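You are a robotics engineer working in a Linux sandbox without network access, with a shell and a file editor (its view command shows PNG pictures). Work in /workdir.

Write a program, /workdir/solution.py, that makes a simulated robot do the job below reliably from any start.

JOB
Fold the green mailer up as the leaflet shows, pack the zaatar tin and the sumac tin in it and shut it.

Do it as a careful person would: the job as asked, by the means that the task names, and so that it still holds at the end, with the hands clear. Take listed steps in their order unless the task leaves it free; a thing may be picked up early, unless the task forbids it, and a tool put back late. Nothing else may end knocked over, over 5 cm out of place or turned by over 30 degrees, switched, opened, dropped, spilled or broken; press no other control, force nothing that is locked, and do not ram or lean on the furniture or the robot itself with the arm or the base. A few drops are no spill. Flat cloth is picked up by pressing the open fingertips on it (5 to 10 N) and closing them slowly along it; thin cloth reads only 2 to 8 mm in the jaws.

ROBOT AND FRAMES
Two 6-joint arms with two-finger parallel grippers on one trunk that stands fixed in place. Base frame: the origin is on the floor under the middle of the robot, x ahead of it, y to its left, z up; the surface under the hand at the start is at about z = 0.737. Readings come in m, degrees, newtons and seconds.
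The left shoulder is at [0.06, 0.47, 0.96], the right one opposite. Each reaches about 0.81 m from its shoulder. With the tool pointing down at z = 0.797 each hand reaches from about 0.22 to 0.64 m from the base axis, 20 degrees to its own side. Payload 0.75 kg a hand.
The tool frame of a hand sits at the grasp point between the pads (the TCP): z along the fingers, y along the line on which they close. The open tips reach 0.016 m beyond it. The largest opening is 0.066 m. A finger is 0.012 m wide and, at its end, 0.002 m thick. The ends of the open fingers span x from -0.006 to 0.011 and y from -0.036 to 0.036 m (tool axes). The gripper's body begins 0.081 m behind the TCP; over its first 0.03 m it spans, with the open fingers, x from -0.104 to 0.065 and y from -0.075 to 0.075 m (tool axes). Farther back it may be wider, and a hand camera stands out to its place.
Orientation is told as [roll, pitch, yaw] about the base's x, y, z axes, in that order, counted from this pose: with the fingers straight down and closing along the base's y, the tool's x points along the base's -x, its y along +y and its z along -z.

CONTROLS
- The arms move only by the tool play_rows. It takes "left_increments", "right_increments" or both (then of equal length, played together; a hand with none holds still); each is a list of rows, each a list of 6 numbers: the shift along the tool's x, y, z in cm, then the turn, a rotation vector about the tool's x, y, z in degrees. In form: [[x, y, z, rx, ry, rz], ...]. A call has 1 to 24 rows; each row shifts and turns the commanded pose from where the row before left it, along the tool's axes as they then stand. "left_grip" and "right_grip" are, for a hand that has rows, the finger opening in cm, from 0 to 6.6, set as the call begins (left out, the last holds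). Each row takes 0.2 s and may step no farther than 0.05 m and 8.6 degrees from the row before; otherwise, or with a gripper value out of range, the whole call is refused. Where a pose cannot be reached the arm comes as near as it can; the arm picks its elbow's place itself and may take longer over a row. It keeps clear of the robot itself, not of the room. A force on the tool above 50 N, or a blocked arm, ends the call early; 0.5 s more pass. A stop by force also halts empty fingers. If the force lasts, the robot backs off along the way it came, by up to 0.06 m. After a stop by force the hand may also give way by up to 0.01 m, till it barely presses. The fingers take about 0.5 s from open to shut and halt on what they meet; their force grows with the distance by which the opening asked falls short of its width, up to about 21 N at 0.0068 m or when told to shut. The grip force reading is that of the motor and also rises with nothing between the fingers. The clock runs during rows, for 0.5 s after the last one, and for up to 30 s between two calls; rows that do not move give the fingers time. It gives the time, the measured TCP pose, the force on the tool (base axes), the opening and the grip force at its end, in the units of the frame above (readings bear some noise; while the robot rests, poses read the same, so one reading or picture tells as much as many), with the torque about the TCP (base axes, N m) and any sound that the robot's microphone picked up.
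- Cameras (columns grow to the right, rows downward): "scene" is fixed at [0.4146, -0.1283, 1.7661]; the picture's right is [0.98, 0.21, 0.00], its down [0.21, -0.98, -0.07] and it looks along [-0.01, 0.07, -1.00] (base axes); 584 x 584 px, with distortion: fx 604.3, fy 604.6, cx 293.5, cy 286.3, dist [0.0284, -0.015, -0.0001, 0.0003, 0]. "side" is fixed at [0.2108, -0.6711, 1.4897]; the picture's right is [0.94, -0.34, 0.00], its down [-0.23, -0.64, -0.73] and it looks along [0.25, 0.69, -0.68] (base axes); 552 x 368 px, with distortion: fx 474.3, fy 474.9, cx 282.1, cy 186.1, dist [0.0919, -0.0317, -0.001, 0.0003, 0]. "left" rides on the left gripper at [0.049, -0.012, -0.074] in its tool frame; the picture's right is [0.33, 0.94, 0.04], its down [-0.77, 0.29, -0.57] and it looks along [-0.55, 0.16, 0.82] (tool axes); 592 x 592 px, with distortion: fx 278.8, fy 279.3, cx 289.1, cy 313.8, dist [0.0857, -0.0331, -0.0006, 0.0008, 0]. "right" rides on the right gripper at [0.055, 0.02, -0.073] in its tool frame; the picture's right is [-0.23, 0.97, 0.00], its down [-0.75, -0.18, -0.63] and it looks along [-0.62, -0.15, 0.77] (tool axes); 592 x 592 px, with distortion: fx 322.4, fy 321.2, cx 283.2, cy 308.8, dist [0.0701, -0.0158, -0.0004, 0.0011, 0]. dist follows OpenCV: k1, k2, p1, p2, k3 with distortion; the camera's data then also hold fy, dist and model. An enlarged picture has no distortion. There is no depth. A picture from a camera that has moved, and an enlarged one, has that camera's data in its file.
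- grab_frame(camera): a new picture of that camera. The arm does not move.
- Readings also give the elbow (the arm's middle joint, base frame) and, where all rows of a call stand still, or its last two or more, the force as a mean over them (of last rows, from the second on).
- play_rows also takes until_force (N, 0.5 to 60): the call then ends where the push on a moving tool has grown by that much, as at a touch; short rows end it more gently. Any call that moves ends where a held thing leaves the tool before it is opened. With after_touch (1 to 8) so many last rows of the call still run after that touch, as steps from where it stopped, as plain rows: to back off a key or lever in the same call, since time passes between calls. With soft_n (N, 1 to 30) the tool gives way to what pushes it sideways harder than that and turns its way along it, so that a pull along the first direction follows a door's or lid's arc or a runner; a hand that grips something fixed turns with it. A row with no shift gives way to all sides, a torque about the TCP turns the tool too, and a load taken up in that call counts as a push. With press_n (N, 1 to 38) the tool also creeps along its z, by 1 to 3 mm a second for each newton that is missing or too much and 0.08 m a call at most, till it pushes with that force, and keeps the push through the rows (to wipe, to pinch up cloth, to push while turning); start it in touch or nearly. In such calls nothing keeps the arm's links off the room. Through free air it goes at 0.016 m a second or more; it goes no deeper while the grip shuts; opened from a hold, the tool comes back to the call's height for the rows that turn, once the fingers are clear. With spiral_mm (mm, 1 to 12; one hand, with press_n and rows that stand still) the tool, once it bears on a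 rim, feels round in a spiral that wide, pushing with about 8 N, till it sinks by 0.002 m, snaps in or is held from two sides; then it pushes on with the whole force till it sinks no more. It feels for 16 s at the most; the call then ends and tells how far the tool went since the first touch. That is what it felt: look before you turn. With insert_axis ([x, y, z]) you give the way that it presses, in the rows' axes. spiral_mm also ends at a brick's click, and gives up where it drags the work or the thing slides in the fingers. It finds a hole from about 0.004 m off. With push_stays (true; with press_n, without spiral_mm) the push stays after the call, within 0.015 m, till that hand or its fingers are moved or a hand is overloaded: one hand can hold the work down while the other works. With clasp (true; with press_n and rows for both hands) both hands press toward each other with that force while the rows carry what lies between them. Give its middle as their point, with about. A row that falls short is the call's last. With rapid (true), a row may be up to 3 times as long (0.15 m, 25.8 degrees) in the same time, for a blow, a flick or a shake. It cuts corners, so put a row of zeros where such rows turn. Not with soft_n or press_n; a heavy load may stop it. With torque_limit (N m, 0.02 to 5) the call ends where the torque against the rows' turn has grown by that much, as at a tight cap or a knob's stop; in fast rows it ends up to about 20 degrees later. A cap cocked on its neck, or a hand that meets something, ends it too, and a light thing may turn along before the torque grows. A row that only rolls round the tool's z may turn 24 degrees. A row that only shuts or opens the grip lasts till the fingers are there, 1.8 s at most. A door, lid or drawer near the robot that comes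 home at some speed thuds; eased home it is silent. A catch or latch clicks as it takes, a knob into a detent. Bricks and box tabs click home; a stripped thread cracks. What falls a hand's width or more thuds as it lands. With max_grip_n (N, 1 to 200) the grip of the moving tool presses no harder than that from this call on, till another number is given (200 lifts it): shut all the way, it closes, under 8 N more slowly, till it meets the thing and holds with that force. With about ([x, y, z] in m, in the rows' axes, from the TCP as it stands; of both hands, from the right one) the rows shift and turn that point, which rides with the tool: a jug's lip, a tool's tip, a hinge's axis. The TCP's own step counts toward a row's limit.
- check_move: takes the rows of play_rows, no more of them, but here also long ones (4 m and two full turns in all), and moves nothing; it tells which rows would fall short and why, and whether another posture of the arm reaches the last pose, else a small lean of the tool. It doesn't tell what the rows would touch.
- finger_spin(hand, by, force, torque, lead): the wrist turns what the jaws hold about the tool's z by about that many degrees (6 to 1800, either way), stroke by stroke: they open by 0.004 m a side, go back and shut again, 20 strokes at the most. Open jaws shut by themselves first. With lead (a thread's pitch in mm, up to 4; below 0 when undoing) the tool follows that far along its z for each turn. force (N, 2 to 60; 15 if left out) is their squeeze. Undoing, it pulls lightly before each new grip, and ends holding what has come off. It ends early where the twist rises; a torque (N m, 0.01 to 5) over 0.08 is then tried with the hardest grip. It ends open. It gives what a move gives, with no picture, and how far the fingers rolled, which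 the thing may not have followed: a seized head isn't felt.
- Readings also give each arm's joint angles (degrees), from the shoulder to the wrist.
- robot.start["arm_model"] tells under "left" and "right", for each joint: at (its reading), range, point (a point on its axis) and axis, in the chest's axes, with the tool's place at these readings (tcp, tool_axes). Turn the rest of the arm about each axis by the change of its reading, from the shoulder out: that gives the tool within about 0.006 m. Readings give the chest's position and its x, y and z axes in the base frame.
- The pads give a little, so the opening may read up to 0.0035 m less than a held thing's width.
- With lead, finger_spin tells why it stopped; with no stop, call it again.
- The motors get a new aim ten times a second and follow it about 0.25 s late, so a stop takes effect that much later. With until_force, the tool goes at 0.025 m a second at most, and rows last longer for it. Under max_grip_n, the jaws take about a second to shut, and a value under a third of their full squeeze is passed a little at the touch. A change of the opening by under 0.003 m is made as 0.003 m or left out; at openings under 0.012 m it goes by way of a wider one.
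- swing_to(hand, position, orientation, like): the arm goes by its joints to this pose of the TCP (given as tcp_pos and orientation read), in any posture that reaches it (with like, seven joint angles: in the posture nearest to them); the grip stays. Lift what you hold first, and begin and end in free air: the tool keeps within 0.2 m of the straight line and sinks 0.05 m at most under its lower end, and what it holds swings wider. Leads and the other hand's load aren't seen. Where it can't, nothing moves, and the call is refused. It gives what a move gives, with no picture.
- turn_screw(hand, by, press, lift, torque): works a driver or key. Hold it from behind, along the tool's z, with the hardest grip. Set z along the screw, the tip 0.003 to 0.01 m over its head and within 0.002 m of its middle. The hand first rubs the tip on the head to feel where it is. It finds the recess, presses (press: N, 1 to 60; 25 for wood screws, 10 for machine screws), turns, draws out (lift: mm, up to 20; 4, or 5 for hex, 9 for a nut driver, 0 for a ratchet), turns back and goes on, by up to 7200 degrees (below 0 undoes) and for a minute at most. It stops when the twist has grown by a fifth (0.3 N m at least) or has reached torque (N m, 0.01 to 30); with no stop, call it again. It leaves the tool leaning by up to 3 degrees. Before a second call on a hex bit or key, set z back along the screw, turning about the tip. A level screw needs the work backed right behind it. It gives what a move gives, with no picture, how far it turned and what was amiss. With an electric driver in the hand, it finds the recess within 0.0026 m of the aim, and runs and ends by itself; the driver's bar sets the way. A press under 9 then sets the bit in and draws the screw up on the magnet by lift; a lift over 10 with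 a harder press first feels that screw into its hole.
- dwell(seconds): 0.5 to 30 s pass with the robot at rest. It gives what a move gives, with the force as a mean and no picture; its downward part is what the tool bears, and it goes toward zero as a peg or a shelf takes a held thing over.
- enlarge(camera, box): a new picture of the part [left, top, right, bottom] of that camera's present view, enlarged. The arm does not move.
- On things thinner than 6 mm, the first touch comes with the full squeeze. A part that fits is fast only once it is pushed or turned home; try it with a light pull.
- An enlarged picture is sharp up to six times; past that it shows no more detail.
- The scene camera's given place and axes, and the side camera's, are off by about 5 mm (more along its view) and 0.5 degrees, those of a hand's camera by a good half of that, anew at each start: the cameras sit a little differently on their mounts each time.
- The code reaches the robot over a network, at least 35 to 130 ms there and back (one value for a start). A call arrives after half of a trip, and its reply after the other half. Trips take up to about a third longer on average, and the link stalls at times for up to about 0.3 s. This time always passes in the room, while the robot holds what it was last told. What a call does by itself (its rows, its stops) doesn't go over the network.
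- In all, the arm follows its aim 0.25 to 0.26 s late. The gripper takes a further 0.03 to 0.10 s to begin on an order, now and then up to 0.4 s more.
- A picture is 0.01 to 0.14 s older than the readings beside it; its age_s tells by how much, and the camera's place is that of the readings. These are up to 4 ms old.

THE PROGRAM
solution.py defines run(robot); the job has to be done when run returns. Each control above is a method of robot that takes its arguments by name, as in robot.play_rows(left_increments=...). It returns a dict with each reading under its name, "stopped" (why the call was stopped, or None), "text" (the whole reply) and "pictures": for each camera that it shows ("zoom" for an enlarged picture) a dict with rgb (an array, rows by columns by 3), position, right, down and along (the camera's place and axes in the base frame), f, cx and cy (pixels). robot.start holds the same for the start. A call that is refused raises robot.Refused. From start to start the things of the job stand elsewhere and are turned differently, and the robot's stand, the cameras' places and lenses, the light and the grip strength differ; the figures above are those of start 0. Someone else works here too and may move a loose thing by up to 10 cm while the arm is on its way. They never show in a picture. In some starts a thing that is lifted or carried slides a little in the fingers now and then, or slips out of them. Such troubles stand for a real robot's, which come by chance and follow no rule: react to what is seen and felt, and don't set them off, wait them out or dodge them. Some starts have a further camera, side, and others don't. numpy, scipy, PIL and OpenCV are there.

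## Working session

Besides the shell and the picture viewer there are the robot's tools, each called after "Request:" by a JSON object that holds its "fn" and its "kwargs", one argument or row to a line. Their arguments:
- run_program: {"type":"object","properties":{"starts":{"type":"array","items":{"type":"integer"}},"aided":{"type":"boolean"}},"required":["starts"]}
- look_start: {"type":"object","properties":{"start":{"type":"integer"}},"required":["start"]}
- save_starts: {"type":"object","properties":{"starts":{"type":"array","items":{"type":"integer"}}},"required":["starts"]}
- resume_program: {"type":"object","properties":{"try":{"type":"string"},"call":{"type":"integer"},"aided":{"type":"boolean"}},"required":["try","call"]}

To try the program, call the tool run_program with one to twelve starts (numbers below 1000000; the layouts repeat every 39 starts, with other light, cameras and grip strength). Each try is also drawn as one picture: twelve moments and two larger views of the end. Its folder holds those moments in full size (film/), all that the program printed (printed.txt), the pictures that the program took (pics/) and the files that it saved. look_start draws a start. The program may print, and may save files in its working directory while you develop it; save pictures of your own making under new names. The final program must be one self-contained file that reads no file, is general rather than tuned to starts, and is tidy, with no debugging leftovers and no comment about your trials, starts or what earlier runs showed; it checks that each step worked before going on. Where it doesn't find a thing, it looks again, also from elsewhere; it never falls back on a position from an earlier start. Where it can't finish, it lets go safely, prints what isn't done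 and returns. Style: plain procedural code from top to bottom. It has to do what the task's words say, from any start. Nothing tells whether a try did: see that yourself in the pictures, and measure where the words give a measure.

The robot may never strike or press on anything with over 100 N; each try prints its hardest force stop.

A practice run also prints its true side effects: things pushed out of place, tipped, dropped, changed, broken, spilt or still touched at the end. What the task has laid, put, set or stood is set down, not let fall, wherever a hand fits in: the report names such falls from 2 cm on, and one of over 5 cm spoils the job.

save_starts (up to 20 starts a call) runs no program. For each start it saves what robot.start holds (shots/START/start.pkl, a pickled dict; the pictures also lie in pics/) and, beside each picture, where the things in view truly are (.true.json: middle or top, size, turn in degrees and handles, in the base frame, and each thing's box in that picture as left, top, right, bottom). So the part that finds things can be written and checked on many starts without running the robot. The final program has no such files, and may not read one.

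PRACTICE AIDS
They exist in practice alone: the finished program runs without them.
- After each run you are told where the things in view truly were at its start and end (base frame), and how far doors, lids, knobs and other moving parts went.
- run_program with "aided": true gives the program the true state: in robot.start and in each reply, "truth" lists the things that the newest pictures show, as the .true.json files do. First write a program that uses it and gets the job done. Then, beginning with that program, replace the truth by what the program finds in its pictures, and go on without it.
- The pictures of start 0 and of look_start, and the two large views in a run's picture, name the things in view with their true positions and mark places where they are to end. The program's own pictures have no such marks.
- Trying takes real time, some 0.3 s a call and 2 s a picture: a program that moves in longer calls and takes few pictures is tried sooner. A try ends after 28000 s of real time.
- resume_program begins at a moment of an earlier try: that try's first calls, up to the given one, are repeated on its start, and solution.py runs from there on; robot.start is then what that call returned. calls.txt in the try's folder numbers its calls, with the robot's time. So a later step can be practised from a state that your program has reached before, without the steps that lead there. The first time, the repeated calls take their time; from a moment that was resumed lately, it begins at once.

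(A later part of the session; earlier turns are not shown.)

```bash
cd /workdir && wc src/*.py && cat src/x.py && cat src/a_arm.py
```

```text
  272  1531 11587 src/a_arm.py
   53   421  2635 src/b_box.py
  186  1111  9178 src/c_eye.py
   60   369  3062 src/d_job.py
   55   225  3203 src/dev.py
   57   178  3429 src/dry.py
  193  1250  9182 src/e_fold.py
   27   133  1834 src/fake.py
    9    12   326 src/x.py
  912  5230 44436 total
VIEW=tool((-25,140,150),5,-60,-60)
def look(g,tag=''):
    work(g,VIEW,40,66,rest=2);tlook([g],tag)
def job():
    g=-1
    hold_front(g,33,12);let_go(-g,24);look(-g,'swap');hold_ears(-g);let_go(g,24);look(g,'held');save('h')
    roll_in(g);snap();tlook([g],'rolled');save('d')
def run(robot):
    load(robot,'037','r');job()
"""Folds the green mailer, packs the two tins in it and shuts it.

Lengths are in mm, angles in degrees, forces in N. A hand is named by its side: +1 left, -1 right.
A hand's pose has the tool's axes and lies between the fingertips. Poses of the work are given in
the mailer's frame: origin in the middle of its bottom, x toward the lid, y to the left, z up.
"""
import cv2
import numpy as np
from scipy.ndimage import map_coordinates
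from scipy.optimize import least_squares
from scipy.spatial.transform import Rotation

S = {}  # all that is known of the robot and the work


class Failed(Exception):
    """A step could not be done."""


# ---------------------------------------------------------------- geometry

def cos(angle):
    return np.cos(np.radians(angle))


def sin(angle):
    return np.sin(np.radians(angle))


def rot(axes, angles):
    return Rotation.from_euler(axes, angles, degrees=True).as_matrix()


def pose(point=(0, 0, 0), axes=np.eye(3)):
    T = np.eye(4)
    T[:3, :3], T[:3, 3] = axes, point
    return T


def twist(x):
    """The pose made of a shift x[:3] and a rotation vector x[3:]."""
    return pose(x[:3], Rotation.from_rotvec(x[3:6], degrees=True).as_matrix())


def difference(A, B):
    """The twist that leads from A to B, in the axes of A."""
    D = np.linalg.inv(A) @ B
    return np.r_[D[:3, 3], Rotation.from_matrix(D[:3, :3]).as_rotvec(degrees=True)]


def apply(T, points):
    return np.asarray(points) @ T[:3, :3].T + T[:3, 3]


def shifted(T, x=0, y=0, z=0):
    return pose((x, y, z)) @ T


def mirrored(T, side):
    """A pose laid out for the left side, taken to the given side."""
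    M = np.diag([1.0, side, 1, 1])
    return M @ T @ M


def heading(T):
    return np.degrees(np.arctan2(T[1, 0], T[0, 0]))


# ---------------------------------------------------------------- the arms

HAND = {1: "left", -1: "right"}
DOWN = np.diag([-1.0, 1, -1])
TIP = pose((2.5, 0, 16))
UPPER_ARM, FOREARM, WRIST = np.array([59.55, 0, 300]), 300, 199.7
JOINT_LOW = np.array([-174, -103, 3, -174, 8, -174])
JOINT_HIGH = np.array([174, 69.5, 177, 174, 125, 174])
STIFFNESS = np.array([1.5, 5.9, 5.5, 0.3, 1.7, 0.25])  # N m per degree
FRICTION = np.array([0.14, 0.18, 0.42, 0.1, 0.2, 0.11])  # degrees by which a joint trails


def shoulder(side):
    return np.array([60.0, 470 * side, 960])


def forward(side, q):
    """The hand's pose (base frame) at the joint angles q."""
    waist = rot("z", q[0])
    forearm = waist @ rot("y", q[1] + q[2] - 90)
    R = forearm @ rot("XYX", q[3:]) @ rot("y", 90)
    elbow = shoulder(side) + waist @ rot("y", q[1]) @ UPPER_ARM
    return pose(elbow + forearm[:, 0] * FOREARM + R[:, 2] * WRIST, R) @ TIP


def inverse(side, T):
    """The joint angles for a pose of the hand (base frame)."""
    w = apply(T @ np.linalg.inv(TIP), (0, 0, -WRIST)) - shoulder(side)
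    out, far, upper = np.hypot(w[0], w[1]), np.linalg.norm(w), np.linalg.norm(UPPER_ARM)
    rise = np.arctan2(w[2], out) + np.arccos(np.clip((upper**2 + far**2 - FOREARM**2) / (2 * upper * far), -1, 1))
    waist = np.degrees(np.arctan2(w[1], w[0]))
    lift = 90 - np.degrees(rise + np.arctan2(UPPER_ARM[0], UPPER_ARM[2]))
    dip = np.degrees(np.arctan2(upper * np.sin(rise) - w[2], out - upper * np.cos(rise)))
    wrist = Rotation.from_matrix(rot("ZY", [waist, dip]).T @ T[:3, :3] @ rot("y", -90))
    return np.r_[waist, lift, dip + 90 - lift, wrist.as_euler("XYX", degrees=True)]


def in_reach(side, T):
    q = inverse(side, T)
    return np.abs(forward(side, q) - T).max() < 0.1 and (q > JOINT_LOW).all() and (q < JOINT_HIGH).all()


def lead(side, q, moving, force):
    """By how much the soft joints must be led to stand at q and push with that force at the tips."""
    waist = rot("z", q[0])
    forearm = waist @ rot("YX", [q[1] + q[2] - 90, q[3]])
    along = (forearm @ rot("y", q[4]))[:, 0]
    elbow = shoulder(side) + waist @ rot("y", q[1]) @ UPPER_ARM
    wrist = elbow + forearm[:, 0] * FOREARM
    axes = np.array([waist[:, 2], waist[:, 1], waist[:, 1], forearm[:, 0], forearm[:, 1], along])
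    pivots = np.array([shoulder(side), shoulder(side), elbow, wrist, wrist, wrist])

    def torques(point, push):
        return (np.cross(point - pivots, push) * axes).sum(1) / 1000

    weight = (torques(0.3 * shoulder(side) + 0.7 * elbow, (0, 0, 7.85)) * [0, 1, 0, 0, 0, 0]
              + torques((elbow + wrist) / 2, (0, 0, 7.35)) + torques(wrist + along * 100, (0, 0, 7.35)))
    sag = weight * [0, 0.15, 0.25, 0, 0, 0] + [0, 0, 0, 0, 0.2, 0]
    drag = moving * (FRICTION + abs(weight) * [0, 0.085, 0, 0, 0, 0])
    return sag + drag + torques(forward(side, q)[:3, 3], force) / STIFFNESS


def read_pose(side):
    reply, name = S["reply"], HAND[side]
    return pose(np.array(reply[name + "_tcp_pos"]) * 1000, rot("xyz", reply[name + "_orientation"]) @ DOWN) @ TIP


def joints(side):
    """The true joint angles: the readings with their calibrated offsets."""
    return inverse(side, read_pose(side)) + S["offsets"][side]


def here(side):
    """Where the hand is, in the mailer's frame."""
    return np.linalg.inv(S["box"]) @ forward(side, joints(side))


def aimed(side):
    """Where the hand was last sent, in the mailer's frame."""
    return np.linalg.inv(S["box"]) @ S["aim"][side]


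def opening(side):
    return S["reply"][HAND[side] + "_grip_width"] * 1000


def swing(side, T):
    """Takes the arm by its joints to a pose (base frame), which also makes its command known."""
    tcp = T @ np.linalg.inv(TIP)
    angles = Rotation.from_matrix(T[:3, :3] @ DOWN).as_euler("xyz", degrees=True)
    S["reply"] = S["robot"].swing_to(hand=HAND[side], position=(tcp[:3, 3] / 1000).tolist(), orientation=angles.tolist())
    S["command"][side] = S["aim"][side] = T
    S["force"][side] = np.zeros(3)


def play(commands, grip, **options):
    """Sends lists of commanded poses (base frame) as rows, after checking that none falls short."""
    for first in range(0, max(map(len, commands.values())), 24):
        rows = {}
        for side, poses in commands.items():
            chain = np.array([S["command"][side]] + poses[first:first + 24]) @ np.linalg.inv(TIP)
            rows[HAND[side] + "_increments"] = [(difference(A, B) * [0.1, 0.1, 0.1, 1, 1, 1]).tolist()
                                                for A, B in zip(chain, chain[1:])]
        verdict = S["robot"].check_move(**rows)["text"]
        if "short" in verdict:
            raise Failed(verdict)
        grips = {HAND[side] + "_grip": float(width) / 10 for side, width in grip.items()}
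        S["reply"] = S["robot"].play_rows(**rows, **grips, **options)
        for side, poses in commands.items():
            S["command"][side] = poses[first:first + 24][-1]
        if S["reply"]["stopped"]:
            for side in HAND:
                S["command"][side], S["aim"][side] = read_pose(side), forward(side, joints(side))
                S["force"][side] = np.zeros(3)
            raise Failed(S["reply"]["stopped"])


def move(paths, step=25, grip=None, force=None, rest=1, **options):
    """Moves the hands through poses {side: pose or list}, at most step mm a row.

    force {side: vector or list} is what the tips are to push with at those poses.
    """
    paths = {side: S["box"] @ np.reshape(path, (-1, 4, 4)) for side, path in paths.items()}
    count = max(map(len, paths.values()))
    pushes = {side: np.broadcast_to((force or {}).get(side, 0.0), (count, 3)) @ S["box"][:3, :3].T for side in paths}
    before = {side: joints(side) for side in paths}
    commands = {side: [] for side in paths}
    aim, push = dict(S["aim"]), dict(S["force"])
    for i in range(count):
        ways = {side: difference(aim[side], paths[side][i]) for side in paths}
        rows = max(max(np.linalg.norm(way[:3]) / step, np.linalg.norm(way[3:]) / min(6, step),
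                       np.linalg.norm(pushes[side][i] - push[side]) / 8) for side, way in ways.items())
        rows = max(1, int(np.ceil(rows)))
        for side, way in ways.items():
            for part in np.arange(1, rows + 1) / rows:
                T = aim[side] @ twist(way * part)
                if not in_reach(side, T):
                    raise Failed(f"the {HAND[side]} arm does not reach")
                q = inverse(side, T)
                change, before[side] = q - before[side], q
                S["moving"][side] = np.where(abs(change) > 0.03, np.sign(change), S["moving"][side])
                ahead = lead(side, q, S["moving"][side], push[side] + (pushes[side][i] - push[side]) * part)
                commands[side].append(forward(side, q + ahead - S["offsets"][side]))
            aim[side], push[side] = paths[side][i], pushes[side][i]
    chain = {side: [S["command"][side]] for side in paths}
    for targets in zip(*commands.values()):
        ways = [difference(chain[side][-1], T) for side, T in zip(paths, targets)]
        rows = 1 + int(max(max(np.linalg.norm(way[:3]) / 48, np.linalg.norm(way[3:]) / 8.4) for way in ways))
        for side, way in zip(paths, ways):
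            chain[side] += [chain[side][-1] @ twist(way * (j + 1) / rows) for j in range(rows)]
    play({side: poses[1:] + poses[-1:] * rest for side, poses in chain.items()}, grip or {}, **options)
    S["aim"], S["force"] = aim, push


def tool(point, lean=0, toward=0, spin=0):
    """Tips at point, the hand leaning toward that azimuth; at spin 0 the fingers close along y."""
    return pose(point, rot("ZYZ", [toward, lean, spin - toward]) @ DOWN)


def touch_down(poses, newtons):
    """Sets the fingertips {side: pose} down on what lies there. Gives the poses in which they bear.

    The joints give by about a millimetre for each newton, so the push also finds a surface that lies lower.
    """
    move(poses, force={side: (0, 0, newtons / 2) for side in poses}, rest=0)
    move({side: [T] * 5 for side, T in poses.items()},
         force={side: [(0, 0, z * newtons) for z in (0.2, -0.1, -0.4, -0.7, -1)] for side in poses})
    found = {side: pose(here(side)[:3, 3], T[:3, :3]) for side, T in poses.items()}
    move(found, force={side: (0, 0, -newtons) for side in poses}, rest=0)
    return found


def begin(robot):
    S.update(robot=robot, reply=robot.start, box=pose(), angles={}, cameras={})
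    for key in ("offsets", "mount", "moving"):
        S[key] = {side: np.zeros(6) for side in HAND}
    S["force"] = {side: np.zeros(3) for side in HAND}
    S["command"] = {side: read_pose(side) for side in HAND}
    S["aim"] = dict(S["command"])


def slide(paths, newtons):
    """Draws what lies under the pressing fingertips along these paths."""
    ways = {side: path[-1][:3, 3] - path[0][:3, 3] for side, path in paths.items()}
    move(paths, 10, force={side: (0.6 * way / (np.linalg.norm(way) + 2) - (0, 0, 1)) * newtons for side, way in ways.items()})


def lift_off(sides, height):
    """Takes the push away, then lifts the hands."""
    move({side: [here(side), shifted(here(side), z=8), shifted(aimed(side), z=height)] for side in sides}, rest=0)


def work(side, path, step=25, grip=None, force=(0, 0, 0), **options):
    """Moves one hand through poses that are laid out for the left side."""
    move({side: mirrored(np.array(path), side)}, step, None if grip is None else {side: grip},
         {side: np.array(force) * (1, side, 1)}, **options)


def hold_down(side, T, newtons=25, grip=40, height=70):
    """One hand comes down on the card at a pose laid out for the left side and stays pressing."""
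    work(side, [shifted(T, z=height), shifted(T, z=15)], 35, grip, rest=0)
    touch_down({side: mirrored(T, side)}, newtons)
```

```bash
cd /workdir && cat src/b_box.py src/e_fold.py src/d_job.py src/dev.py
```

```text
# ---------------------------------------------------------------- the mailer

def symmetric(half):
    return half + [(x, -y) for x, y in half[::-1]]


CARD = 3.0
EAR = [(0, 3.5), (51, 3.5), (55, 7), (55, 37.5), (30.5, 51), (0, 53.5)]
WING = [(0, 2), (11.8, 5), (20.8, 12), (30.3, 23), (38.1, 36), (46.1, 52.5), (46.1, 92), (0, 108.5)]

# Each panel: its parent, its crease's place and heading in the parent's frame, and its outline in
# its own frame, in which x runs away from the crease and z points into the finished box.
PANELS = {
    "bottom": (None, (0, 0), 0, symmetric([(59, 93.2), (-59, 93.2)])),
    "front": ("bottom", (-59, 0), 180, symmetric([(44.4, 2.8), (47.2, 7.8), (55, 11), (55, 90), (0, 90)])),
    "back": ("bottom", (59, 0), 0, symmetric([(55, 90), (0, 90)])),
    "lid": ("back", (55, 0), 0, symmetric([(115, 82.3), (0, 82.3)])),
    "tuck": ("lid", (115, 0), 0,
             symmetric([(49.3, 55.6), (47.6, 64), (42.9, 71.2), (35.7, 75.9), (27.3, 77.6), (0, 77.6)])),
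}
for g in HAND:
    PANELS["outer", g] = ("bottom", (0, 93.2 * g), 90 * g, symmetric([(55.1, 60.5), (0, 60.5)]))
    PANELS["top", g] = (("outer", g), (55.1, 0), 0, symmetric([(6.9, 56.2), (0, 56.5)]))
    PANELS["inner", g] = (("top", g), (6.9, 0), 0, symmetric([(53.1, 53.5), (0, 56.2)]))
    PANELS["front ear", g] = ("front", (0, -90 * g), -90 * g, [(x, y * g) for x, y in EAR][::g])
    PANELS["back ear", g] = ("back", (0, 90 * g), 90 * g, [(x, -y * g) for x, y in EAR][::-g])
    PANELS["wing", g] = ("lid", (0, 82.2 * g), 90 * g, [(x, -y * g) for x, y in WING][::-g])
SIDE_WALL = [("outer", 1), ("top", 1), ("inner", 1)]


def crease(name, angles):
    """The frame of a panel as it would lie unfolded, in the mailer's frame."""
    parent, place, turn, _ = PANELS[name]
    T = pose((*place, 0), rot("z", turn))
    return panel(parent, angles) @ T if parent else T


def panel(name, angles):
    return crease(name, angles) @ pose(axes=rot("y", -angles.get(name, 0)))


def pad(hinge, angle, point, rise, slant, gap, flip=1, turn=0):
    """The hand with the end of its outer pad at a point of a panel that stands at angle about hinge.

    The hand itself stands at the angle rise about the hinge, slants along it and is turned about the
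    upright. The fingers are gap apart; flip is the direction along the hinge in which the camera sits.
    """
    z = -np.array([cos(rise) * cos(slant), sin(slant), sin(rise) * cos(slant)])
    y = -flip * np.array([-sin(rise), 0, cos(rise)])
    axes = rot("z", turn) @ np.c_[np.cross(y, z), y, z]
    return hinge @ pose(rot("y", -angle) @ point, axes) @ pose((0, -flip * gap / 2, 0))


# ---------------------------------------------------------------- folding

def as_left(side):
    """The creases' angles, with those of this side standing for the left ones."""
    return {name if isinstance(name, str) else (name[0], name[1] * side): angle for name, angle in S["angles"].items()}


def against(hinge, angle, inward, onward, turn=0):
    """A force on a panel's edge: toward its hinge and on along its arc."""
    return hinge[:3, :3] @ (rot("y", -angle) @ (-inward, -inward * np.tan(np.radians(turn)), onward))


def about(hinge, angle):
    return hinge @ pose(axes=rot("y", -angle)) @ np.linalg.inv(hinge)


def back_off(T, distance):
    return T @ pose((0, 0, -distance))


def prise_up(side, name, edge, slant, gap, flip, turn, rises, top, creep, push):
    """Lifts a panel that lies flat: a pad pushes on its edge and takes it up by friction.

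    edge is the place on the edge, from the crease; it draws nearer by creep as the card bows.
    """
    hinge, (reach, along) = crease(name, as_left(side)), edge

    def at(angle, out):
        return pad(hinge, angle, (reach + out - creep * angle / top, along, height),
                   np.interp(angle, (0, top), rises), slant, gap, flip, turn)

    height = 6 * abs(sin(slant)) - CARD / 2
    work(side, [shifted(at(0, 9), z=80), shifted(at(0, 9), z=9)], 35, gap)
    height += np.clip(touch_down({side: mirrored(at(0, 9), side)}, 4)[side][2, 3] - at(0, 9)[2, 3], -3, 3)
    for inward, down in ((5, 2), (6, 1), (7, 0), (8, -1)):
        work(side, at(0, 0), 3, force=against(hinge, 0, inward, -down, turn))
        short = (mirrored(here(side), side) - at(0, 0))[:3, 3] @ hinge[:3, 0]
        if short < 3.5:
            break
    show(('in', inward, round(short), round(height)))  # DEV
    reach += np.clip(short, -3, 3)
    for rising in np.array_split(np.arange(3, top + 1, 3),S.get('split',1)):  # DEV
        work(side, [at(a, 0) for a in rising], 10, force=[against(hinge, a, push, 1.5, turn) for a in rising], rest=0)
        show(rising[-1], [side])  # DEV
    sinking = np.linspace(top, top / 2, 5)[1:]
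    work(side, [at(a, 0) for a in sinking], 8, force=[against(hinge, a, 2, 0, turn) for a in sinking], rest=0)
    work(side, [at(top / 2, 12), shifted(at(top / 2, 12), z=70)], 15, rest=0)


def push_over(side, name, edge, slant, gap, flip, turn, rises, goal, depth, newtons):
    """Sets a pad behind the raised edge of a panel and folds it to goal. Gives the way back."""
    hinge, (reach, along), start = crease(name, as_left(side)), edge, as_left(side)[name]
    depth = min(depth, reach * sin(start) - 3)

    def at(angle):
        share = np.clip((angle - rises[1] + 15) / 30, 0, 1)
        behind = pad(hinge, angle, (reach - depth * share, along, -CARD / 2), np.clip(angle, *rises), slant, gap, flip, turn)
        return back_off(behind, -depth * (1 - share))

    clear = pose(hinge[:3, 0] * 9)
    work(side, [shifted(clear @ at(start), z=80), shifted(clear @ back_off(at(start), depth), z=10)], 35, gap, rest=0)
    work(side, [clear @ back_off(at(start), depth), clear @ at(start)], 8)
    folding = np.linspace(start, goal, 16)
    work(side, [at(a) for a in folding], 15,
         force=[against(hinge, a, np.interp(np.clip(a, *rises) - a, (15, 55), (0, 5)), newtons, turn) for a in folding])
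    show('over', [side])  # DEV
    rest = 0.55 * goal - 10
    return [at(a) for a in np.linspace(goal, rest, 8)] + [clear @ back_off(at(rest), 60)]


def pinching(name, angle, place, slant, flip, angles):
    """The pose in which a hand holds a panel by its faces."""
    return pad(crease(name, angles), angle, (*place, 0), angle, slant, 0, flip)


def pinch(side, T):
    work(side, T, 8)
    work(side, T, grip=0, rest=4)
    show(('pinch', opening(side)), [side])  # DEV


def lift_by_ear(side, slant, flip):
    ear = ("front ear", 1)
    push_over(side, ear, (55, 22), slant, 28, flip, 0, (62, 62), 60, 18, 2)
    held = pinching(ear, 62, (20, 28), slant, flip, as_left(side))
    pinch(side, held)
    hinge = crease("front", {})
    for part in np.array_split(np.arange(3, 46, 3),S.get('split',1)):  # DEV
        work(side, [about(hinge, a) @ held for a in part], force=[against(hinge, a, 0, 3) for a in part])
        show(part[-1], [side])  # DEV
    work(side, [about(hinge, a) @ held for a in (42, 36, 30, 26)])
    work(side, about(hinge, 26) @ held, grip=28, rest=2)
    work(side, back_off(about(hinge, 26) @ held, 70), 12, rest=0)


def sweep_ear(side, wall, goal, posture):
    """The shut fingers take an ear of a standing wall round to goal and let it spring back."""
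    name, angles = (wall + " ear", 1), as_left(side)
    start, rest = angles.get(name, 0) - 20, 0.55 * goal - 20

    def at(angle):
        gives = np.interp(angle, (start + 15, start + 35, 85, 150), (0, 12, 10, 0)) * (wall == "back")
        along = 22 if wall == "front" else -18
        return tool(apply(crease(name, {wall: angles[wall] + gives}), rot("y", -angle) @ (43, along, -5)), *posture)

    def clear(angle):
        return shifted(at(angle), y=20 * (angle > 0))

    work(side, [back_off(clear(start), 100), back_off(clear(start), 35)], 35, 0, rest=0)
    work(side, [clear(start)] + [at(a) for a in np.linspace(start, goal, 16)], 12)
    show('swept', [side])  # DEV
    start = max(start, rest - 15)
    work(side, [at(a) for a in np.linspace(goal, rest, 8)] + [clear(rest), back_off(clear(rest), 100)], 20, rest=0)


def hold_front(side, height=25, slant=21):
    """This hand takes the upright front wall by its faces and presses the mailer down."""
    T = pinching("front", 90, (height, -51), -slant, 1, {})
    work(side, [shifted(T, y=40, z=110), shifted(T, z=42)], 35, 24, rest=0)
    pinch(side, T)
    work(side, T, force=(0, 0, -20))


def let_go(side, gap):
    move({side: here(side)}, rest=0)
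    move({side: aimed(side)}, grip={side: gap}, rest=2)
    move({side: [shifted(aimed(side), z=40), shifted(aimed(side), y=50 * side, z=110)]}, 15, rest=0)


def on_inner_wall(angles, reach, rise, gap):
    """The hand with its outer pad on the outside of the left inner wall; a gap below 0 means its inner pad."""
    point = apply(panel(("inner", 1), dict(zip(SIDE_WALL, angles))), (reach, 8, -CARD / 2))
    return pad(pose(point, rot("z", 90)), 0, (0, 0, 0), rise, 8, gap, -1)


def raise_side(side):
    """Pushes a lifted side wall upright and bends its inner half inward."""
    start = np.array([as_left(side)[name] for name in SIDE_WALL])
    depth = min(14, on_inner_wall(start, 53, 90, 0)[2, 3] - 3)

    def at(angles):
        share = np.clip((sum(angles) - 60) / 30, 0, 1)
        return back_off(on_inner_wall(angles, 53 - depth * share, 73, 28), -depth * (1 - share))

    before = shifted(at(start), y=10)
    work(side, [shifted(before, z=80), shifted(back_off(before, depth), z=10)], 35, 28, rest=0)
    work(side, [back_off(before, depth), before], 8)
    upright, bent, rest = np.maximum((85, 15, 15), start), (91, 52, 52), (45, 22, 22)
    work(side, [at(a) for a in np.r_[np.linspace(start, upright, 12), np.linspace(upright, bent, 8)]], 12,
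         force=np.r_[np.linspace((0, -3, 2), (0, -2, 0), 12), np.linspace((0, -2, 0), (0, -1, -4), 8)])
    show('bent', [side])  # DEV
    work(side, [at(a) for a in np.linspace(bent, rest, 8)] + [shifted(at(rest), y=10, z=50)], 20, rest=0)


def roll_in(side):
    """One finger takes the inner wall down while the other backs the outer wall; then they squeeze the tabs home."""
    start = np.array([as_left(side)[name] for name in SIDE_WALL])
    over = [on_inner_wall(a, 33, 90, -46) for a in np.linspace(start, (91, 45, 45), 10)]
    work(side, [shifted(over[0], y=20, z=60), shifted(over[0], y=18, z=25)], 35, 42, rest=0)
    work(side, [shifted(over[0], y=15)] + over, 10, force=np.linspace((0, 0, 0), (0, -1, -4), 11), rest=0)
    show('level', [side])  # DEV

    def astride(gap, height):
        return pose((-8, 96.5 - gap / 2, height), over[0][:3, :3])

    work(side, [astride(42, 50), astride(42, 25)], 5, force=(0, 0, -5), rest=0)
    show('down', [side])  # DEV
    if here(side)[2, 3] > 38: return  # DEV
    for gap, height in ((34, 19), (26, 16), (18, 14)):
        work(side, astride(gap, height), 3, gap, force=(0, 0, -5), rest=0)
        show((gap, round(opening(side))), [side])  # DEV
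    work(side, astride(13, 13), 3, 0, force=(0, 0, -5), rest=3)
    show(('shut', opening(side)), [side])  # DEV
    let_go(side, 24)


def hold_ears(side):
    """Lays a finger across each ear of this side and presses them down, which holds both walls upright."""
    angles, name = as_left(side), ("back ear", 1)

    def at(wall):
        return tool(apply(panel(name, {**angles, "back": wall}), (39, -46.3, 0)), 66, 90, -90) @ pose((-11.5, -19, 19))

    start = at(angles["back"])
    work(side, [shifted(start, -10, 70, 60), shifted(start, -4, 40, 16), shifted(start, 0, 0, 10)], 30, 26, rest=0)
    work(side, start, 3, force=(0, 0, -5), rest=0)
    show('on', [side])  # DEV
    work(side, [at(wall) for wall in np.linspace(angles["back"], 90, 10)], force=(-2, 0, -7))
    show('drawn', [side])  # DEV
    work(side, at(90), force=(0, 0, -22))
    show('pressed', [side])  # DEV


# ---------------------------------------------------------------- getting ready

def parked(side):
    return np.linalg.inv(S["box"]) @ mirrored(tool((330, 380, 960), 0, 0, -30), side)


def from_shoulder(side, point, least=8):
    """A pose with the tips at point (mailer's frame) that leans toward the shoulder as little as it can."""
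    toward = apply(np.linalg.inv(S["box"]), shoulder(side)) - point
    toward = np.degrees(np.arctan2(toward[1], toward[0]))
    for lean in range(least, 41, 4):
        T = tool(point, lean, toward, toward + 180)
        if in_reach(side, S["box"] @ shifted(T, -15 * cos(toward), -15 * sin(toward), -25)):
            return T
    return None


def drag_blank(goal):
    """Both hands press on the flat parts of the blank and slide it to goal (base frame)."""
    way = difference(S["box"], goal)
    stages = [twist(way * part) for part in np.linspace(0, 1, 6)]
    paths = {}
    for side in HAND:
        for x, y in ((0, 150), (0, 175), (85, 105), (175, 80)):
            path = [from_shoulder(side, apply(stage, (x, y * side, CARD / 2))) for stage in stages]
            if all(T is not None and (S["box"] @ T)[0, 3] > 290 for T in path):
                paths[side] = path
                break
        else:
            raise Failed("the blank is out of reach")
    move({side: shifted(paths[side][0], z=110) for side in HAND}, 45, grip={1: 0, -1: 0}, rest=0)
    move({side: shifted(paths[side][0], z=25) for side in HAND}, rest=0)
    found = touch_down({side: paths[side][0] for side in HAND}, 20)
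    paths = {side: [shifted(T, *(found[side] - paths[side][0])[:3, 3]) for T in paths[side]] for side in HAND}
    slide(paths, 12)
    lift_off(HAND, 110)
    S["box"] = goal
    move({side: parked(side) for side in HAND}, 45)


def calibrate():
    """Each hand looks at the flat blank in many postures; from that the arms and cameras are trued."""
    views = []
    for side in HAND:
        for lean, toward, spin in ((15, 120, -58), (35, 90, -100), (25, 90, -155), (5, 120, -188), (20, 180, -130),
                                   (20, -90, -90), (20, -90, 0), (5, 120, 72), (35, 90, 90), (40, 90, 0)):
            T = tool((35, 115 if toward < 0 else 50, 0), lean, toward, spin) @ pose((20, 0, -170))
            move({side: mirrored(T, side)}, 45, grip={side: 66}, rest=2)
            picture = hand_picture(side)
            camera, information, count = fit_camera(picture, S["box"], (45, 30, 20, 12, 6, 3, 3))
            S.setdefault('dbg',[]).append((picture,S['moving'][side].copy(),count,side,camera))  # DEV
            if count > 50:
                views.append(dict(side=side, joints=inverse(side, read_pose(side)), bracket=picture["bracket"],
                                  seen=np.linalg.inv(S["box"]) @ camera, information=information))
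                views[-1]['moving']=S['moving'][side].copy()  # DEV
        move({side: parked(side)}, 45)
    print('cal',solve_calibration(views),min(d[2] for d in S['dbg']),S['offsets'],S['mount'])  # DEV
    S['views']=views;S.pop('dbg')  # DEV


import pickle
np.set_printoptions(suppress=True,precision=1,linewidth=200)
TN={'front':'front wall','back':'back wall','lid':'lid','tuck':'tuck flap'}
for g,n in HAND.items():
    TN.update({('outer',g):n+' outer wall',('top',g):n+' wall top',('inner',g):n+' inner wall',('front ear',g):n+' front ear',('back ear',g):n+' back ear',('wing',g):n+' lid wing'})
def short(k): return k if isinstance(k,str) else k[0].replace('front ','f').replace('back ','b')+'.LR'[k[1]]
def truth(r=None): return {t['name'].replace('green mailer','').strip():t for t in (r or S['reply']).get('truth',[])}
def true_box(r=None):
    T=truth(r);m=T[''];return level((*(np.array(m['centre'])*1000),m['yaw']+90))
def show(tag,hs=(),r=None):
    T=truth(r);m=T.get('');A=S.setdefault('true',{});ch=[]
    for k,v in TN.items():
        if v in T and abs(T[v]['now']-A.get(k,0))>0.9: ch.append(f"{short(k)}={T[v]['now']:.0f}");A[k]=T[v]['now']
    b=''
    if m:
        d=difference(S['box'],true_box(r))[[0,1,2,5]].round().astype(int).tolist()+[m['tilt']]
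        if d!=S.get('lastd'): b='box'+str(d).replace(' ','')
        S['lastd']=d
    f=lambda a:str(np.round(a).astype(int).tolist()).replace(' ','')
    print(tag,*['.LR'[g]+'e'+f((here(g)-aimed(g))[:3,3])+'F'+f(S['reply'][HAND[g]+'_wrist_force']) for g in hs],b,*ch,*[l for l in S['reply']['text'].split('\n') if l and not l.startswith(('left','right','chest','t:'))])
def save(tag='state'):
    pickle.dump({k:v for k,v in S.items() if k not in('robot',)},open(tag+'.pkl','wb'));print('saved',tag,'t',S['reply']['t'])
def load(robot,run,tag='state'):
    import glob
    S.update(pickle.load(open(glob.glob(f'/workdir/runs/{run}*/{tag}.pkl')[0],'rb')));S['robot']=robot
def snap(name='side',r=170):
    if name not in S['cameras']: room_picture(name)
    return room_picture(name,apply(S['box'],[(x,y,z) for x in(-r*.7,r*.7) for y in(-r,r) for z in(0,r)]))
def tangles():
    T=truth();A=dict(S['angles'])
    for k,v in TN.items():
        if v in T: A[k]=T[v]['now']
    return A
def keep(p,tag):
    n=S['nk']=S.get('nk',0)+1
    pickle.dump(dict(pics=[{k:v for k,v in q.items() if k!='smooth'} for q in p],box=S['box'],angles=dict(S['angles']),tag=tag,hands={g:here(g) for g in HAND},gaps={g:opening(g) for g in HAND}),open(f'look{n:02d}.pkl','wb'))
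def tlook(sides,tag=''):
    """aided stand-in for look()"""
    rb=S['robot'];R=[]
    class W:
        def __getattr__(s,n):
            def f(**k):
                r=getattr(rb,n)(**k);R.append(r);return r
            return f
    S['robot']=W();P=[hand_picture(g) for g in sides]+[snap('scene',215)];S['robot']=rb
    T={}
    for r in R: T.update(truth(r))
    for k,v in TN.items():
        if v in T: S['angles'][k]=T[v]['now']
    if '' in T:
        tb=level((*(np.array(T['']['centre'])*1000),T['']['yaw']+90))
        if 'toff' not in S: S['toff']=S['box']@np.linalg.inv(tb)
        d=difference(S['box'],S['toff']@tb);S['box']=S['box']@level((d[0],d[1],0,d[5]))
    print('LOOK',tag,*[f'{short(k)}={v:.0f}' for k,v in S['angles'].items() if abs(v)>1.5 and abs(v-S.get('la',{}).get(k,0))>.9],'' in T and (d[[0,1,5]].round().astype(int).tolist(),T['']['tilt']));S['la']=dict(S['angles'])
    keep(P,tag)
```

Request:
{"fn": "resume_program", "kwargs": {
  "try": "037_start27",
  "call": 373,
  "aided": true
}}

```text
start 27: the program ran to its end; ended at 522 s after 66 calls; force stops 0; side effects: parcel left front ear is still touched; parcel left back ear is still touched; picture: runs/038_start27/film.png
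truly, at the start (base frame, m): green mailer middle [0.327, -0.068, 0.741], turned -85.0 degrees; zaatar tin middle [0.282, 0.284, 0.764], turned -113.0 degrees; green mailer inside top [0.331, -0.067, 0.742], turned -85.0 degrees; sumac tin middle [0.355, 0.295, 0.764], turned 153.0 degrees; green mailer front wall middle [0.241, -0.075, 0.741], turned to 0.0 degrees (shut 90.0, open 0.0); narrow beech board middle [0.328, 0.286, 0.744], turned 80.0 degrees; green mailer left outer wall middle [0.317, 0.053, 0.741], turned to -0.0 degrees (shut 90.0, open 0.0); green mailer left front ear middle [0.233, 0.041, 0.741], turned to -0.0 degrees (shut 90.0, open 0.0); green mailer back wall middle [0.414, -0.061, 0.741], turned to -0.0 degrees (shut 90.0, open 0.0); green mailer left wall top middle [0.315, 0.084, 0.741], turned to 0.0 degrees (shut 90.0, open 0.0); green mailer right front ear middle [0.252, -0.19, 0.741], turned to -0.0 degrees (shut 90.0, open 0.0); green mailer right outer wall middle [0.337, -0.188, 0.741], turned to -0.0 degrees (shut 90.0, open 0.0); green mailer left back ear middle [0.403, 0.055, 0.741], turned to 0.0 degrees (shut 90.0, open 0.0); green mailer left inner wall middle [0.312, 0.114, 0.741], turned to 0.0 degrees (shut 90.0, open 0.0); green mailer right wall top middle [0.34, -0.219, 0.741], turned to 0.0 degrees (shut 90.0, open 0.0); green mailer right back ear middle [0.422, -0.176, 0.741], turned to 0.0 degrees (shut 90.0, open 0.0)
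truly, at the end (base frame, m): green mailer middle [0.383, 0.004, 0.742], turned -92.0 degrees; zaatar tin middle [0.282, 0.286, 0.764], turned -111.0 degrees; green mailer inside top [0.387, 0.004, 0.743], turned -92.0 degrees; sumac tin middle [0.355, 0.298, 0.764], turned 155.0 degrees; green mailer left back ear middle [0.422, 0.107, 0.766], turned to 59.7 degrees (shut 90.0, open 0.0); green mailer left front ear middle [0.351, 0.108, 0.766], turned to 61.2 degrees (shut 90.0, open 0.0); green mailer left outer wall middle [0.387, 0.125, 0.741], turned to 0.7 degrees (shut 90.0, open 0.0); green mailer left wall top middle [0.387, 0.156, 0.741], turned to -0.0 degrees (shut 90.0, open 0.0); green mailer right lid wing middle [0.433, -0.098, 0.857], turned to 1.4 degrees (shut 90.0, open 0.0); green mailer left lid wing middle [0.438, 0.106, 0.854], turned to 0.0 degrees (shut 90.0, open 0.0); green mailer right inner wall middle [0.38, -0.137, 0.786], turned to 72.5 degrees (shut 90.0, open 0.0); green mailer left inner wall middle [0.388, 0.186, 0.741], turned to 0.1 degrees (shut 90.0, open 0.0); green mailer right wall top middle [0.379, -0.145, 0.759], turned to 24.8 degrees (shut 90.0, open 0.0); green mailer right front ear middle [0.349, -0.084, 0.768], turned to 90.9 degrees (shut 90.0, open 0.0); green mailer back wall middle [0.441, 0.003, 0.77], turned to 91.9 degrees (shut 90.0, open 0.0); green mailer front wall middle [0.325, 0.006, 0.769], turned to 92.3 degrees (shut 90.0, open 0.0)
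truly, parts that move: green mailer front wall turns from 90 (shut) to 0 (open) degrees: 0 at the start, 0 to 92.4 on the way, 92.3 at the end; green mailer left outer wall turns from 90 (shut) to 0 (open) degrees: -0 at the start, -0 to 3.1 on the way, 0.7 at the end; green mailer left front ear turns from 90 (shut) to 0 (open) degrees: -0 at the start, -0 to 154.6 on the way, 61.2 at the end; green mailer back wall turns from 90 (shut) to 0 (open) degrees: -0 at the start, -0 to 91.9 on the way, 91.9 at the end; green mailer left wall top turns from 90 (shut) to 0 (open) degrees: 0 at the start, -0.2 to 0 on the way, -0 at the end; green mailer right front ear turns from 90 (shut) to 0 (open) degrees: -0 at the start, -0 to 158.2 on the way, 90.9 at the end; green mailer right outer wall turns from 90 (shut) to 0 (open) degrees: -0 at the start, -1 to 90.9 on the way, -1 at the end; green mailer left back ear turns from 90 (shut) to 0 (open) degrees: 0 at the start, -1.1 to 149.1 on the way, 59.7 at the end
('pinch', 2.0) Re[0,0,-1]F[3,6,1] box[0,5,1,1,0] outerR=43 topR=22 innerR=40 fearR=84 bearR=74
LOOK swap outerR=43 ([1, 1, 0], 0)
on Le[-3,0,-2]F[-5,4,9] box[-1,4,1,1,0]
drawn Le[-4,-2,-1]F[5,-2,12]  back=89 bearL=81 outerR=19 fearR=82 bearR=78
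pressed Le[-5,7,-3]F[7,-3,16]  front=90 fearL=70 bearL=68 outerR=18
LOOK held outerL=3 fearL=67 bearL=66 fearR=83 front=91 back=90 ([0, 0, 0], 3)
saved h t 500.0
level Re[1,-5,-3]F[-4,-10,3] box[-1,4,5,1,2] outerL=3 fearL=67 bearL=66 outerR=22 topR=48 innerR=84 fearR=84 bearR=81
down Re[-1,-4,-6]F[0,-2,3] box[-1,4,1,1,0] front=92 outerL=0 fearL=62 bearL=61 topR=51 innerR=120 fearR=106 bearR=90
(34, 34) Re[-2,-4,-5]F[2,3,3]  outerR=18 topR=48 innerR=128 bearR=87
(26, 25) Re[-3,-1,-2]F[6,9,-3]  outerR=21 topR=46 innerR=130
(18, 18) Re[-4,2,-1]F[7,12,-3] box[-2,4,1,1,0] outerR=23 topR=45 fearR=104
('shut', 2.0) Re[-4,1,0]F[5,8,1] box[-2,3,1,1,0] outerR=18 topR=39 innerR=125 fearR=92
LOOK rolled fearL=61 bearL=60 topR=25 innerR=72 fearR=91 front=92 back=92 ([-2, -2, -1], 1)
saved d t 521.2
```

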